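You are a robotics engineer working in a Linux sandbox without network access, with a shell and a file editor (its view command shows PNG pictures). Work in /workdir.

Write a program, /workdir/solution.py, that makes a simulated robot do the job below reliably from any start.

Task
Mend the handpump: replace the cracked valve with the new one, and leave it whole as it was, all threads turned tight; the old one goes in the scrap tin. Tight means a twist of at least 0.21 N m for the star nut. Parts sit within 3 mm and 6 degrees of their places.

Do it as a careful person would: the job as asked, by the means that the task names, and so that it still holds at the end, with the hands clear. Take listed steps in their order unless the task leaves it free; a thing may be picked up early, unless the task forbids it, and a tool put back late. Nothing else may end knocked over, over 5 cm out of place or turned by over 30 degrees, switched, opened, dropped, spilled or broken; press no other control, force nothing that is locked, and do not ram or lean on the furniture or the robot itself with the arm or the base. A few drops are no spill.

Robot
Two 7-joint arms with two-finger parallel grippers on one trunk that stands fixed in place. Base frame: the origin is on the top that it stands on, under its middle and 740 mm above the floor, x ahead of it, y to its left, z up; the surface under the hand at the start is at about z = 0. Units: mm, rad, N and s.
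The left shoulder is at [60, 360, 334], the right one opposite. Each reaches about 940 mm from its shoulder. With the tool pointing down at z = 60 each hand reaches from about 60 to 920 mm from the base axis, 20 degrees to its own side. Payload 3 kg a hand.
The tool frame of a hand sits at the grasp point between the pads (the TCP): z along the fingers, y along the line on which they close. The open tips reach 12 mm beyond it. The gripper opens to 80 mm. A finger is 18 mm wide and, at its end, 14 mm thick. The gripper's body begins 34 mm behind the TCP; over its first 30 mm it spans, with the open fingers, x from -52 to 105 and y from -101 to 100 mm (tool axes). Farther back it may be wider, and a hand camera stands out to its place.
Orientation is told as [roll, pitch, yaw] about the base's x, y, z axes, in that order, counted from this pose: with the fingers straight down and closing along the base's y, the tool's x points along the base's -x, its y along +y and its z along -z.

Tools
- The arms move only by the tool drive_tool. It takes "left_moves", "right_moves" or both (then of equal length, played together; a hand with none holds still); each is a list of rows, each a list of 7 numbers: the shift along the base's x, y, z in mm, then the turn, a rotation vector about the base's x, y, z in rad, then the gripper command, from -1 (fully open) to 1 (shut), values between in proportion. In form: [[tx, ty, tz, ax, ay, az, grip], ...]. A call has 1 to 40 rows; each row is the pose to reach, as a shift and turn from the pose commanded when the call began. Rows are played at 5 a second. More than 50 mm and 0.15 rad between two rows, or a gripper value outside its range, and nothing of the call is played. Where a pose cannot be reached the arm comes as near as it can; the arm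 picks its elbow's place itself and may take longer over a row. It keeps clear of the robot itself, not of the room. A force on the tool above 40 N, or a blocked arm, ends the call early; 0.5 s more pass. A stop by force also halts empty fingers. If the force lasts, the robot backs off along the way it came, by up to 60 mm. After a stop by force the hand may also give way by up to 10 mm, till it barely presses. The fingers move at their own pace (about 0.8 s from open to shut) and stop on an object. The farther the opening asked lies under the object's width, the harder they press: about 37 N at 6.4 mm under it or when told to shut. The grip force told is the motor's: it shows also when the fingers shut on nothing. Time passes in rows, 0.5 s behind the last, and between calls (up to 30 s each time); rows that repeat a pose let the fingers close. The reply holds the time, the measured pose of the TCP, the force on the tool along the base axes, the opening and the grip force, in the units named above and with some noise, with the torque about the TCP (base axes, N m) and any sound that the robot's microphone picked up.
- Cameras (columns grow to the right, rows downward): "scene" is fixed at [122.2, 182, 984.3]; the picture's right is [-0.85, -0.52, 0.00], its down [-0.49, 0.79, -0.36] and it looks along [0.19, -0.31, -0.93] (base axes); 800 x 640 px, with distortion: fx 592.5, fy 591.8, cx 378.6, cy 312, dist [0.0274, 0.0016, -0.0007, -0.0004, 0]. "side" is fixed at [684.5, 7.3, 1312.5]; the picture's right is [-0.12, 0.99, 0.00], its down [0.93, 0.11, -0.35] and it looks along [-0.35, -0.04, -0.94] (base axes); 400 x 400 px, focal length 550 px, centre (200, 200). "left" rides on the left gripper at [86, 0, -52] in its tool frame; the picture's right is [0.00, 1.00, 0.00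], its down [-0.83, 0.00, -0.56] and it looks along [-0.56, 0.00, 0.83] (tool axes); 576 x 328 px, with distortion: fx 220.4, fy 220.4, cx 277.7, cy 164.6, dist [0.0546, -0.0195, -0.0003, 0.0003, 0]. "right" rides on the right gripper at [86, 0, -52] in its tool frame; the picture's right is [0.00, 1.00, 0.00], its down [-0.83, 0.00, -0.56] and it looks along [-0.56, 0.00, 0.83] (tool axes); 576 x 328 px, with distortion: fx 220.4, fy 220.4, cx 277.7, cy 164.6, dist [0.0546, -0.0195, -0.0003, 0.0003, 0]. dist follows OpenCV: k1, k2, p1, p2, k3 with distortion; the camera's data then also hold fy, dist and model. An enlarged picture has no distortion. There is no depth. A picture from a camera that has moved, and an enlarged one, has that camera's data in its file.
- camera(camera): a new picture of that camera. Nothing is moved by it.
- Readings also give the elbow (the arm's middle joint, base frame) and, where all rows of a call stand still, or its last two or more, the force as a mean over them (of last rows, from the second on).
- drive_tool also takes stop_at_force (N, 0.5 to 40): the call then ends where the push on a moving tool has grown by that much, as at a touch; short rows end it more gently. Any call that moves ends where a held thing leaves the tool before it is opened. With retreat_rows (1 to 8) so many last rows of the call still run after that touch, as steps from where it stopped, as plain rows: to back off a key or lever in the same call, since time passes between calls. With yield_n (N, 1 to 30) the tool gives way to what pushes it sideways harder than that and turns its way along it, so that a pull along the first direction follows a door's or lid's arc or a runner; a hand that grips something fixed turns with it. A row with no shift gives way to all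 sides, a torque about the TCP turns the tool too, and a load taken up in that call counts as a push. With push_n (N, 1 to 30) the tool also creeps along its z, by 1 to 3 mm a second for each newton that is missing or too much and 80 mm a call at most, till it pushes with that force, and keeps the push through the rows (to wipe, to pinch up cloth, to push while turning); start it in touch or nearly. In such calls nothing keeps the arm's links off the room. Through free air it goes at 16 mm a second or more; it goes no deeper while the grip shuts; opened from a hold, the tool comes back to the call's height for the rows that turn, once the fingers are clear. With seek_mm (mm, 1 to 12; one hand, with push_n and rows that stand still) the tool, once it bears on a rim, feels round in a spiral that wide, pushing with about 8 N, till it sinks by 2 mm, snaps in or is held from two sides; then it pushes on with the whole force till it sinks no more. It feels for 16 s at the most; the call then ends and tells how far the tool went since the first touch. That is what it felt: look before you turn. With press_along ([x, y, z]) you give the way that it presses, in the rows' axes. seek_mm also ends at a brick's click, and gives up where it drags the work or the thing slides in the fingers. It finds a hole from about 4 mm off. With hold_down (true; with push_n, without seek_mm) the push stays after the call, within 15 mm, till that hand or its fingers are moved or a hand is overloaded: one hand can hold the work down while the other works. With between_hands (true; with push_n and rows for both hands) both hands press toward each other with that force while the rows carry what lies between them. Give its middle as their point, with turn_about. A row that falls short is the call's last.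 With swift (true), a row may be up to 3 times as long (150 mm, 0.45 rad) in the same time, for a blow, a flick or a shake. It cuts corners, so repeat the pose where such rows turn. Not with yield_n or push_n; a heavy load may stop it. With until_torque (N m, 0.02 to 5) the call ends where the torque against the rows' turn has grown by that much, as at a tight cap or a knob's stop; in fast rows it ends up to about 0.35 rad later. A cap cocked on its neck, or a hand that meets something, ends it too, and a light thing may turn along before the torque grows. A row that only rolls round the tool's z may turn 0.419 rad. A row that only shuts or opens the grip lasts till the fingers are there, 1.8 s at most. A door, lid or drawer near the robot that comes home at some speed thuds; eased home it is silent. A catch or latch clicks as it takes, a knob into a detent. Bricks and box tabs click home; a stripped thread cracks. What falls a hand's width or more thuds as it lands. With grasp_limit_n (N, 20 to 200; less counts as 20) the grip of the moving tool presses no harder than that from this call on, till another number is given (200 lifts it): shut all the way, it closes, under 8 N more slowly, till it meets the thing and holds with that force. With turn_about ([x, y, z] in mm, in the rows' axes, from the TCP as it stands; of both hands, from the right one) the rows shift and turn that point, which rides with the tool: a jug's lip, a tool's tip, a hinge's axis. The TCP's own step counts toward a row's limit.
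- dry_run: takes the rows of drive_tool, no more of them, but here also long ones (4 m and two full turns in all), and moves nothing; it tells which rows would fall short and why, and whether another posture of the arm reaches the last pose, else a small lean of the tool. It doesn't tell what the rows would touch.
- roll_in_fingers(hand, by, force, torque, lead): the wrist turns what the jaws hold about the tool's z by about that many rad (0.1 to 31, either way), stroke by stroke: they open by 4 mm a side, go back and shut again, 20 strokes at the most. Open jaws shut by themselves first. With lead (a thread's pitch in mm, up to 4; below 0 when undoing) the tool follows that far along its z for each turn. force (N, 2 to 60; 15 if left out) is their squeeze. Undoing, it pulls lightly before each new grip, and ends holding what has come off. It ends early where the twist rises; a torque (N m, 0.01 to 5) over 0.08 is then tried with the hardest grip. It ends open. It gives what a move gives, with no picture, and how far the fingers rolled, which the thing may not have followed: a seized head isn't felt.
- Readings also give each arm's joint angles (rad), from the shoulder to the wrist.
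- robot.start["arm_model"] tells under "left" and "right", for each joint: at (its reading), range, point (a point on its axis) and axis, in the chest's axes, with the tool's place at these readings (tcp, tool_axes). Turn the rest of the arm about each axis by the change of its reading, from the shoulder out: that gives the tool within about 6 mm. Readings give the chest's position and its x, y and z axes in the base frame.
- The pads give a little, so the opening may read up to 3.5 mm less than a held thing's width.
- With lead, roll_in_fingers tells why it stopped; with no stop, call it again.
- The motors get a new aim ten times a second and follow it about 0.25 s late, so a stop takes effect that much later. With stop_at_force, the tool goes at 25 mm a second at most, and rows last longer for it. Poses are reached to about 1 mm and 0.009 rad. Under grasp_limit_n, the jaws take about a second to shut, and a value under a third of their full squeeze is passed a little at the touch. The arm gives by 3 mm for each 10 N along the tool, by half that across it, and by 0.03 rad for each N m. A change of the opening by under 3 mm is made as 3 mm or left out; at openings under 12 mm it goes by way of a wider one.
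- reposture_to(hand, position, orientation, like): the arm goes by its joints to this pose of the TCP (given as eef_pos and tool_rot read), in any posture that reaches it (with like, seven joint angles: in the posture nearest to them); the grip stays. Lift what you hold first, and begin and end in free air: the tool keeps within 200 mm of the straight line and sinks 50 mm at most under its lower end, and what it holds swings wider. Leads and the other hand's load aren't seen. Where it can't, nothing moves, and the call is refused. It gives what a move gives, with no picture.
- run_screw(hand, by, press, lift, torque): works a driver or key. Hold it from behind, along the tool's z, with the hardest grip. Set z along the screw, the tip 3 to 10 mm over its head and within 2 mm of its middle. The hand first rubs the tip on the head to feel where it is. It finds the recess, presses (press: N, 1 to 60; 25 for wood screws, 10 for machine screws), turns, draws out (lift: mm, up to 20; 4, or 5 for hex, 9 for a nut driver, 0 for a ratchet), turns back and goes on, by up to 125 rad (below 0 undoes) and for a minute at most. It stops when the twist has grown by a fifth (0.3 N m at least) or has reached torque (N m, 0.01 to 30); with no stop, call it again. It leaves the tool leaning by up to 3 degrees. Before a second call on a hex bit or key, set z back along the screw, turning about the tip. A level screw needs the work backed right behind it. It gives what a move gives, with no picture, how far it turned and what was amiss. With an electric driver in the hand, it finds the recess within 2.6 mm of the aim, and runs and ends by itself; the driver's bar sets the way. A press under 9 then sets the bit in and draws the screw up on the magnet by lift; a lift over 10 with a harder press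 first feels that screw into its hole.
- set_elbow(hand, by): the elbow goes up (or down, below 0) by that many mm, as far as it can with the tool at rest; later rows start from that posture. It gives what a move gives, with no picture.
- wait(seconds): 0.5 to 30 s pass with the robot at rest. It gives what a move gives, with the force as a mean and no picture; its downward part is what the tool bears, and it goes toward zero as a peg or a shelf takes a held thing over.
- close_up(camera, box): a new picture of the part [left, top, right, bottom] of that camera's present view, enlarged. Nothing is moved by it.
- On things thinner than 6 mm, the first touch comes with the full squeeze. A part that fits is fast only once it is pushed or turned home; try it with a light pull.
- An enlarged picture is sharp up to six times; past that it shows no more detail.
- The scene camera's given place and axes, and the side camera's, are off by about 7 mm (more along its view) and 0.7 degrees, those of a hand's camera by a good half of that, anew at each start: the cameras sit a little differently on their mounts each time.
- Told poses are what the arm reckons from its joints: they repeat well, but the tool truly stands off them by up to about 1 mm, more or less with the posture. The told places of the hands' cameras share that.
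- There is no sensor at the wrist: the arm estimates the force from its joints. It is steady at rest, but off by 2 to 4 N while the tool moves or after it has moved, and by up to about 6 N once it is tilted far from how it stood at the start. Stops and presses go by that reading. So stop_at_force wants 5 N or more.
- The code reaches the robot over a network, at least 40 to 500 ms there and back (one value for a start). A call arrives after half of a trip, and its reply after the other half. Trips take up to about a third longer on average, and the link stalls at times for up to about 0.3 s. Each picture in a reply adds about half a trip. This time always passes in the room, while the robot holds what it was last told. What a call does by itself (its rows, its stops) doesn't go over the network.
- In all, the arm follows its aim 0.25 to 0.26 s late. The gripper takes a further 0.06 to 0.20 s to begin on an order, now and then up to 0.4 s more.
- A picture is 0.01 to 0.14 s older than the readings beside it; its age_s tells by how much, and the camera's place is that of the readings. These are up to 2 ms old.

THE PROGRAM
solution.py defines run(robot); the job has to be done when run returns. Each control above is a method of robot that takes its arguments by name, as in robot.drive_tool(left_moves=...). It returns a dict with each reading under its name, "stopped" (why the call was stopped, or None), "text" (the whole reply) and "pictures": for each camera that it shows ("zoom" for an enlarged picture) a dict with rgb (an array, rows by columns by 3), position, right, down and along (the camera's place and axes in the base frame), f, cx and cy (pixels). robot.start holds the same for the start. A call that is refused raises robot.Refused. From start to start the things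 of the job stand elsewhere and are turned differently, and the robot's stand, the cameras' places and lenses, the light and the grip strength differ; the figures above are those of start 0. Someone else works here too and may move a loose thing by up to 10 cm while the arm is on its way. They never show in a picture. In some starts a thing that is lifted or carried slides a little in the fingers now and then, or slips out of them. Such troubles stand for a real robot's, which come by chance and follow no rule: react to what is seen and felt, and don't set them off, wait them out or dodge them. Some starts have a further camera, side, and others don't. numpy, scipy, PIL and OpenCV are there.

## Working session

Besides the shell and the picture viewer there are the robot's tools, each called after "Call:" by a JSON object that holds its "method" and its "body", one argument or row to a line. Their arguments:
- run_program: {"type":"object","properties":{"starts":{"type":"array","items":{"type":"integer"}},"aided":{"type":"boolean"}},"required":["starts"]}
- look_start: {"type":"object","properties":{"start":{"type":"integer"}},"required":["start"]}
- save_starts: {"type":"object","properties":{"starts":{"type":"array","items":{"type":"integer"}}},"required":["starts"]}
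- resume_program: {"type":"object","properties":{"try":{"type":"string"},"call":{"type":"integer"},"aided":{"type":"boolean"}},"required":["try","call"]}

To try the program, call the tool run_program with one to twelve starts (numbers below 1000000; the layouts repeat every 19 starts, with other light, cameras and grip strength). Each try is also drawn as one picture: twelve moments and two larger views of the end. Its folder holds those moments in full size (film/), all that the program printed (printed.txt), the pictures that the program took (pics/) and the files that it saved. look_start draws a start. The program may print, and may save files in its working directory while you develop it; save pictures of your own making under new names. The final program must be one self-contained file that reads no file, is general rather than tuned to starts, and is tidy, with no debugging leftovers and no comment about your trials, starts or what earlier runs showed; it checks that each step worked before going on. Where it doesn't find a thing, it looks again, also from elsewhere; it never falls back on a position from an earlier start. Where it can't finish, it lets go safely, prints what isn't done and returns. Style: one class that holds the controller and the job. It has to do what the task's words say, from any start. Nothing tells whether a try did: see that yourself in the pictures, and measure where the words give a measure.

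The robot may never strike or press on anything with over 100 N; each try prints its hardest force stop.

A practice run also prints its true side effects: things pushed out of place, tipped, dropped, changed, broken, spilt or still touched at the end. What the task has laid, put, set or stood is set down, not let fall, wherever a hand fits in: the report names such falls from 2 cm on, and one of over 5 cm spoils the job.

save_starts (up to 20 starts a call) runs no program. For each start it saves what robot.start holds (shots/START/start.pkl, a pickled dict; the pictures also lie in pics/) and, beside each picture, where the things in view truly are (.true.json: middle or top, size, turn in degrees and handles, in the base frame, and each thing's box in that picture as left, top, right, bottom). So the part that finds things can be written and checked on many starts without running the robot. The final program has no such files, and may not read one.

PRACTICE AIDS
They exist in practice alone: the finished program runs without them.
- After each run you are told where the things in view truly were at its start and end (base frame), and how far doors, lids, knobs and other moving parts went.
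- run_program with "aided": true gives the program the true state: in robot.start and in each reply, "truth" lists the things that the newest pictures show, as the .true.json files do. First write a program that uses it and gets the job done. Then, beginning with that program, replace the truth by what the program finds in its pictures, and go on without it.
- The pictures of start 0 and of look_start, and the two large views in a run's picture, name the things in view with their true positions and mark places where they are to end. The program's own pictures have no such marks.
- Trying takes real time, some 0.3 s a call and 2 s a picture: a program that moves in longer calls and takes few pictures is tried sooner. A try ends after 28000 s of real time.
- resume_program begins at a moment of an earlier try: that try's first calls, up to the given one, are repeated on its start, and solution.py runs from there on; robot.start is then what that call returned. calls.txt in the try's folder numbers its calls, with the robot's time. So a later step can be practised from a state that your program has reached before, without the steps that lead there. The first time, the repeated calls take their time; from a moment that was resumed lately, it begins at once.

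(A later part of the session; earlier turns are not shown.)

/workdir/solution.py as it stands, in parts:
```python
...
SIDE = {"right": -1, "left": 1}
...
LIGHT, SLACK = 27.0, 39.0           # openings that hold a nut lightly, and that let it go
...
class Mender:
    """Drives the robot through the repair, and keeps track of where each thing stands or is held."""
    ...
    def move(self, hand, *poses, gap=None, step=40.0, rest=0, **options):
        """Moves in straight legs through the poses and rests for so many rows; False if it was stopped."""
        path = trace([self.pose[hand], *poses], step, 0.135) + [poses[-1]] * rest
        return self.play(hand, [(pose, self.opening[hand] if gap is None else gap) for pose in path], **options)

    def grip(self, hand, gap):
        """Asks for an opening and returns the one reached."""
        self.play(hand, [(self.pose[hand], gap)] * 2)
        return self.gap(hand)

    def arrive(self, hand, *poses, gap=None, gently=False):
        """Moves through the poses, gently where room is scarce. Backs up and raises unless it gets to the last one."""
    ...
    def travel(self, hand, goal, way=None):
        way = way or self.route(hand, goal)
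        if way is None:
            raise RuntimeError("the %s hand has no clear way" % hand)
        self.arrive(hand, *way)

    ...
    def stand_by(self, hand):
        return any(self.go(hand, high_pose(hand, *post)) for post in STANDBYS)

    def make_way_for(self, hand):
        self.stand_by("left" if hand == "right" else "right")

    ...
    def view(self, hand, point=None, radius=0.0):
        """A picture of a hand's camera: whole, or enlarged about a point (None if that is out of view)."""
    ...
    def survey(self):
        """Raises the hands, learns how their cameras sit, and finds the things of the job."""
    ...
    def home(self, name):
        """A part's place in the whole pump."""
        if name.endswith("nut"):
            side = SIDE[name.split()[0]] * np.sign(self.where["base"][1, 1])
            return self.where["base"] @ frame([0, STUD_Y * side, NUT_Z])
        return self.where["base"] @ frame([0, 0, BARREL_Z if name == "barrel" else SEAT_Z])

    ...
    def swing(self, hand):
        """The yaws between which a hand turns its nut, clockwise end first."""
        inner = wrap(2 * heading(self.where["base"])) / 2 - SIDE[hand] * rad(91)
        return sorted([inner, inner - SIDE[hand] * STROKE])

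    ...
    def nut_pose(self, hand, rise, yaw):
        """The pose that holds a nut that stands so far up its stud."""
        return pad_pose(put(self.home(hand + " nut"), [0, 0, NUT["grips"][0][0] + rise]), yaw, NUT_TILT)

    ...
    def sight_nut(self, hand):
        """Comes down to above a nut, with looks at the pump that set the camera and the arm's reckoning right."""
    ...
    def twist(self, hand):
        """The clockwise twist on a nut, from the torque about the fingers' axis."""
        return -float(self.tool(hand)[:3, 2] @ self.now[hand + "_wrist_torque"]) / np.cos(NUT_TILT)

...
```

View /workdir/runs/039_start5017/film.png

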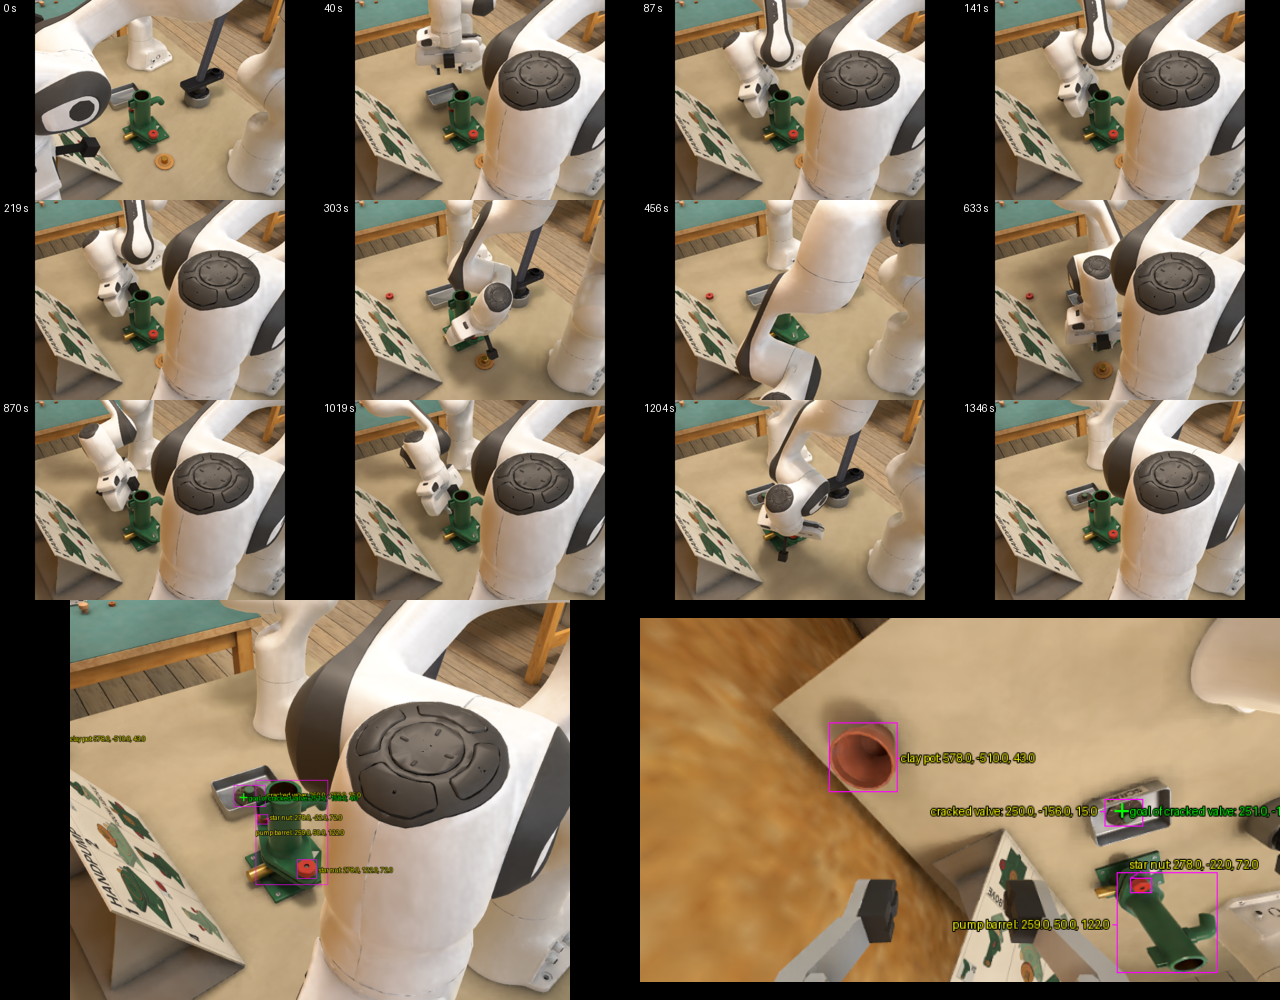

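```bash
cd /workdir; python - <<'EOF'
from PIL import Image, ImageDraw
starts=[5022,5029,5034]
out=Image.new('RGB',(1280,400*len(starts)))
for k,s in enumerate(starts):
    im=Image.open(f'runs/039_start{s}/film.png').convert('RGB').crop((0,600,1280,1000))
    ImageDraw.Draw(im).text((4,4),str(s),fill='white')
    out.paste(im,(0,400*k))
out.save('/tmp/ends.png')
EOF
grep -n -i -E "stop|force" runs/039_start5034/calls.txt | head; head -3 runs/039_start5034/calls.txt; ls runs/039_start5034/pics | tail -6
```

```text
1 1.3 s drive_tool
2 1.3 s dry_run
3 4.7 s drive_tool
420_zoom.json
420_zoom.png
423_zoom.json
423_zoom.png
496_zoom.json
496_zoom.png
```

View /tmp/ends.png

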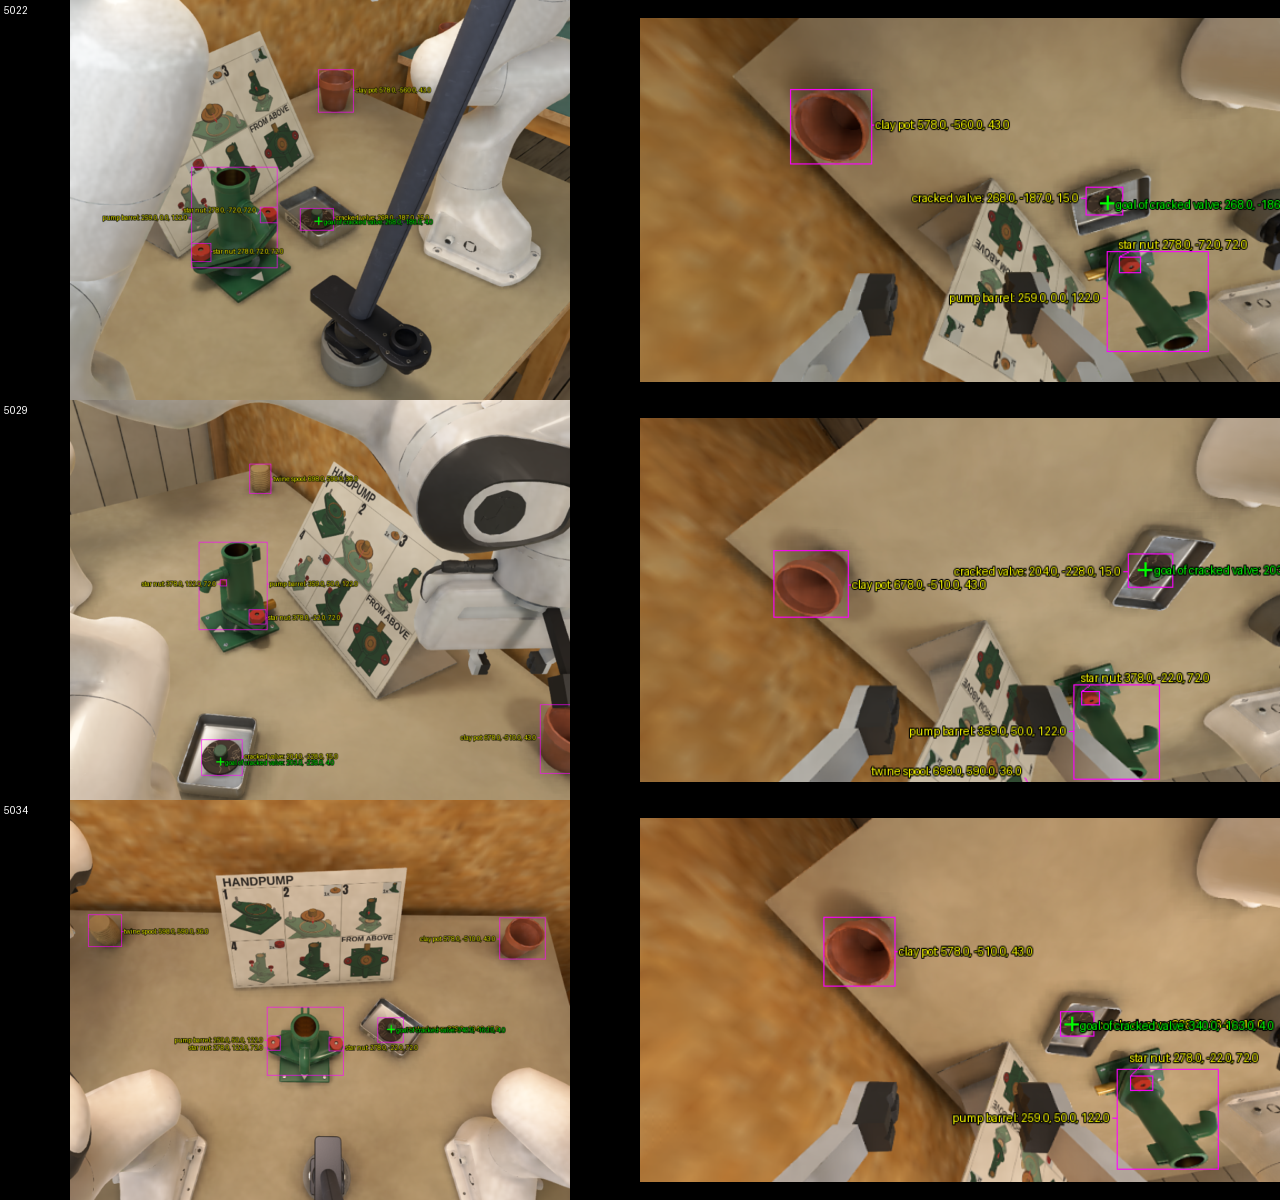

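```bash
cd /workdir/dev; cat mk.sh; cat > s_tight.py <<'EOF'
def script(job):
    """From the end of a finished try: twist each nut further and note how far it truly follows."""
    find = job.find
    job.find = lambda *names: find(*[n for n in names if n != "new valve"])
    job.survey()
    def true_nut(hand):
        job.view(hand)
        at = job.home(hand + " nut")
        seen = [t for t in job.robot.last.get("truth", []) if t["name"] == "star nut"
                and np.linalg.norm(np.array(t["centre"][:2]) - at[:2, 3]) < 20]
        return [{k: t[k] for k in t if k in ("centre", "yaw", "tilt")} for t in seen]
    for hand in SIDE:
        cw, acw = job.swing(hand)
        mid = (cw + acw) / 2
        job.make_way_for(hand)
        job.sight_nut(hand)
        job.travel(hand, job.nut_pose(hand, 40, mid))
        print("NUT", hand, "before", true_nut(hand))
        job.arrive(hand, job.nut_pose(hand, 25, acw), job.nut_pose(hand, 0, acw), gap=46, gently=True)
        print("NUT", hand, "at the nut", true_nut(hand))
        for yaw in np.linspace(acw, cw, 5)[1:]:
            job.grip(hand, 0)
            job.move(hand, job.nut_pose(hand, 0, yaw), rest=1)
            held = Mender.twist(job, hand)
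            job.grip(hand, SLACK)
            print("NUT", hand, "twist %.2f" % (held - Mender.twist(job, hand)), true_nut(hand))
        job.grip(hand, 46)
        job.move(hand, job.nut_pose(hand, 0, mid), job.nut_pose(hand, 40, mid), step=12, rest=1)
        print("NUT", hand, "after", true_nut(hand))
        job.stand_by(hand)
EOF
./mk.sh s_tight.py; cd ..; tail -45 solution.py | head -12; tail -1 runs/039_start5034/calls.txt; tail -1 runs/039_start5017/calls.txt
```

```text
#!/bin/bash
# mk.sh [script.py]: practice build
cd /workdir/dev && python - "$1" <<'P'
import sys
t=open('tail.py').read()
if sys.argv[1]: t=t.replace('#SCRIPT',open(sys.argv[1]).read())
open('/workdir/solution.py','w').write(open('core.py').read()+t)
P
python -m py_compile /workdir/solution.py && echo built
built
def script(job):
    job.mend()

def script(job):
    """From the end of a finished try: twist each nut further and note how far it truly follows."""
    find = job.find
    job.find = lambda *names: find(*[n for n in names if n != "new valve"])
    job.survey()
    def true_nut(hand):
        job.view(hand)
        at = job.home(hand + " nut")
        seen = [t for t in job.robot.last.get("truth", []) if t["name"] == "star nut"
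458 1023.9 s drive_tool
577 1345.9 s drive_tool
```

Call:
{"method": "resume_program", "body": {
  "try": "039_start5034",
  "call": 458,
  "aided": true
}}

```text
start 5034: the program ran to its end; ended at 1130 s after 105 calls; force stops 1, the hardest at 40 N; side effects: none; picture: runs/040_start5034/film.png
truly, at the start (base frame, mm): new valve middle [268.0, 179.0, 11.0], turned -4.0 degrees; pump barrel middle [258.0, 50.0, 122.0], turned -90.0 degrees; star nut middle [278.0, 122.0, 72.0], turned -90.0 degrees; star nut middle [278.0, -22.0, 72.0], turned -90.0 degrees; pump scrap top [340.0, -163.0, 4.0], turned -128.0 degrees; leaflet middle [557.0, 35.0, 133.0], turned -86.0 degrees; twine spool middle [598.0, 590.0, 36.0], turned -90.0 degrees
truly, at the end (base frame, mm): new valve middle [277.0, 50.0, 61.0], turned -92.0 degrees; pump barrel middle [259.0, 50.0, 122.0], turned -90.0 degrees; star nut middle [278.0, 122.0, 72.0], turned -70.0 degrees; star nut middle [278.0, -22.0, 72.0], turned 29.0 degrees; cracked valve middle [338.0, -164.0, 15.0], turned -90.0 degrees; pump scrap top [340.0, -163.0, 4.0], turned -128.0 degrees; clay pot middle [578.0, -510.0, 43.0], turned -90.0 degrees; twine spool middle [598.0, 590.0, 36.0], turned -90.0 degrees
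```

Call:
{"method": "resume_program", "body": {
  "try": "039_start5017",
  "call": 577,
  "aided": true
}}

```text
start 5017: the program ran to its end; ended at 1468 s after 103 calls; force stops 0; side effects: none; picture: runs/041_start5017/film.png
truly, at the start (base frame, mm): new valve middle [275.0, 189.0, 11.0], turned 95.0 degrees; pump barrel middle [258.0, 50.0, 122.0], turned -90.0 degrees; star nut middle [278.0, 122.0, 72.0], turned -90.0 degrees; star nut middle [278.0, -22.0, 72.0], turned -90.0 degrees; pump scrap top [251.0, -158.0, 4.0], turned -3.0 degrees; leaflet middle [542.0, -10.0, 133.0], turned -85.0 degrees; twine spool middle [598.0, 590.0, 36.0], turned -90.0 degrees
truly, at the end (base frame, mm): new valve middle [278.0, 49.0, 61.0], turned -90.0 degrees; pump barrel middle [259.0, 50.0, 122.0], turned -90.0 degrees; star nut middle [278.0, 122.0, 72.0], turned -112.0 degrees; star nut middle [278.0, -22.0, 72.0], turned -30.0 degrees; cracked valve middle [250.0, -156.0, 15.0], turned -90.0 degrees; pump scrap top [251.0, -158.0, 4.0], turned -3.0 degrees; clay pot middle [578.0, -510.0, 43.0], turned -90.0 degrees; twine spool middle [598.0, 590.0, 36.0], turned -90.0 degrees
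```

```bash
cd /workdir; cp dev/core.py solution.py; cmp solution.py runs/039_start5031/solution.py && echo "solution.py is the file of run 039"; for r in 040_start5034 041_start5017; do echo "== $r"; grep -E "NUT|FAILED|limit|stop:" runs/$r/printed.txt | cut -c1-200; done
```

```text
solution.py is the file of run 039
== 040_start5034
NUT right before [{'centre': [278.0, -22.0, 72.0], 'yaw': 30.0, 'tilt': 0}]
NUT right at the nut [{'centre': [278.0, -22.0, 72.0], 'yaw': 30.0, 'tilt': 0}]
NUT right twist 0.44 [{'centre': [278.0, -22.0, 72.0], 'yaw': 30.0, 'tilt': 0}]
NUT right twist 0.22 [{'centre': [278.0, -22.0, 72.0], 'yaw': 30.0, 'tilt': 0}]
NUT right twist 0.48 [{'centre': [278.0, -22.0, 72.0], 'yaw': 29.0, 'tilt': 0}]
NUT right twist 0.45 [{'centre': [278.0, -22.0, 72.0], 'yaw': 29.0, 'tilt': 0}]
NUT right after [{'centre': [278.0, -22.0, 72.0], 'yaw': 29.0, 'tilt': 0}]
NUT left before [{'centre': [278.0, 122.0, 72.0], 'yaw': -64.0, 'tilt': 0}]
NUT left at the nut [{'centre': [278.0, 122.0, 72.0], 'yaw': -64.0, 'tilt': 0}]
NUT left twist 0.23 [{'centre': [278.0, 122.0, 72.0], 'yaw': -64.0, 'tilt': 0}]
NUT left twist 0.65 [{'centre': [278.0, 122.0, 72.0], 'yaw': -66.0, 'tilt': 0}]
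NUT left twist 0.59 [{'centre': [278.0, 122.0, 72.0], 'yaw': -70.0, 'tilt': 0}]
NUT left twist 0.27 [{'centre': [278.0, 122.0, 72.0], 'yaw': -70.0, 'tilt': 0}]
NUT left after [{'centre': [278.0, 122.0, 72.0], 'yaw': -70.0, 'tilt': 0}]
== 041_start5017
NUT right before [{'centre': [278.0, -22.0, 72.0], 'yaw': -29.0, 'tilt': 0}]
NUT right at the nut [{'centre': [278.0, -22.0, 72.0], 'yaw': -29.0, 'tilt': 0}]
NUT right twist 0.39 [{'centre': [278.0, -22.0, 72.0], 'yaw': -29.0, 'tilt': 0}]
NUT right twist 0.14 [{'centre': [278.0, -22.0, 72.0], 'yaw': -29.0, 'tilt': 0}]
NUT right twist 0.60 [{'centre': [278.0, -22.0, 72.0], 'yaw': -30.0, 'tilt': 0}]
NUT right twist 0.38 [{'centre': [278.0, -22.0, 72.0], 'yaw': -30.0, 'tilt': 0}]
NUT right after [{'centre': [278.0, -22.0, 72.0], 'yaw': -30.0, 'tilt': 0}]
NUT left before [{'centre': [278.0, 122.0, 72.0], 'yaw': -111.0, 'tilt': 0}]
NUT left at the nut [{'centre': [278.0, 122.0, 72.0], 'yaw': -111.0, 'tilt': 0}]
NUT left twist 0.59 [{'centre': [278.0, 122.0, 72.0], 'yaw': -112.0, 'tilt': 0}]
NUT left twist 0.29 [{'centre': [278.0, 122.0, 72.0], 'yaw': -112.0, 'tilt': 0}]
NUT left twist 0.02 [{'centre': [278.0, 122.0, 72.0], 'yaw': -112.0, 'tilt': 0}]
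NUT left twist 0.53 [{'centre': [278.0, 122.0, 72.0], 'yaw': -112.0, 'tilt': 0}]
NUT left after [{'centre': [278.0, 122.0, 72.0], 'yaw': -112.0, 'tilt': 0}]
```

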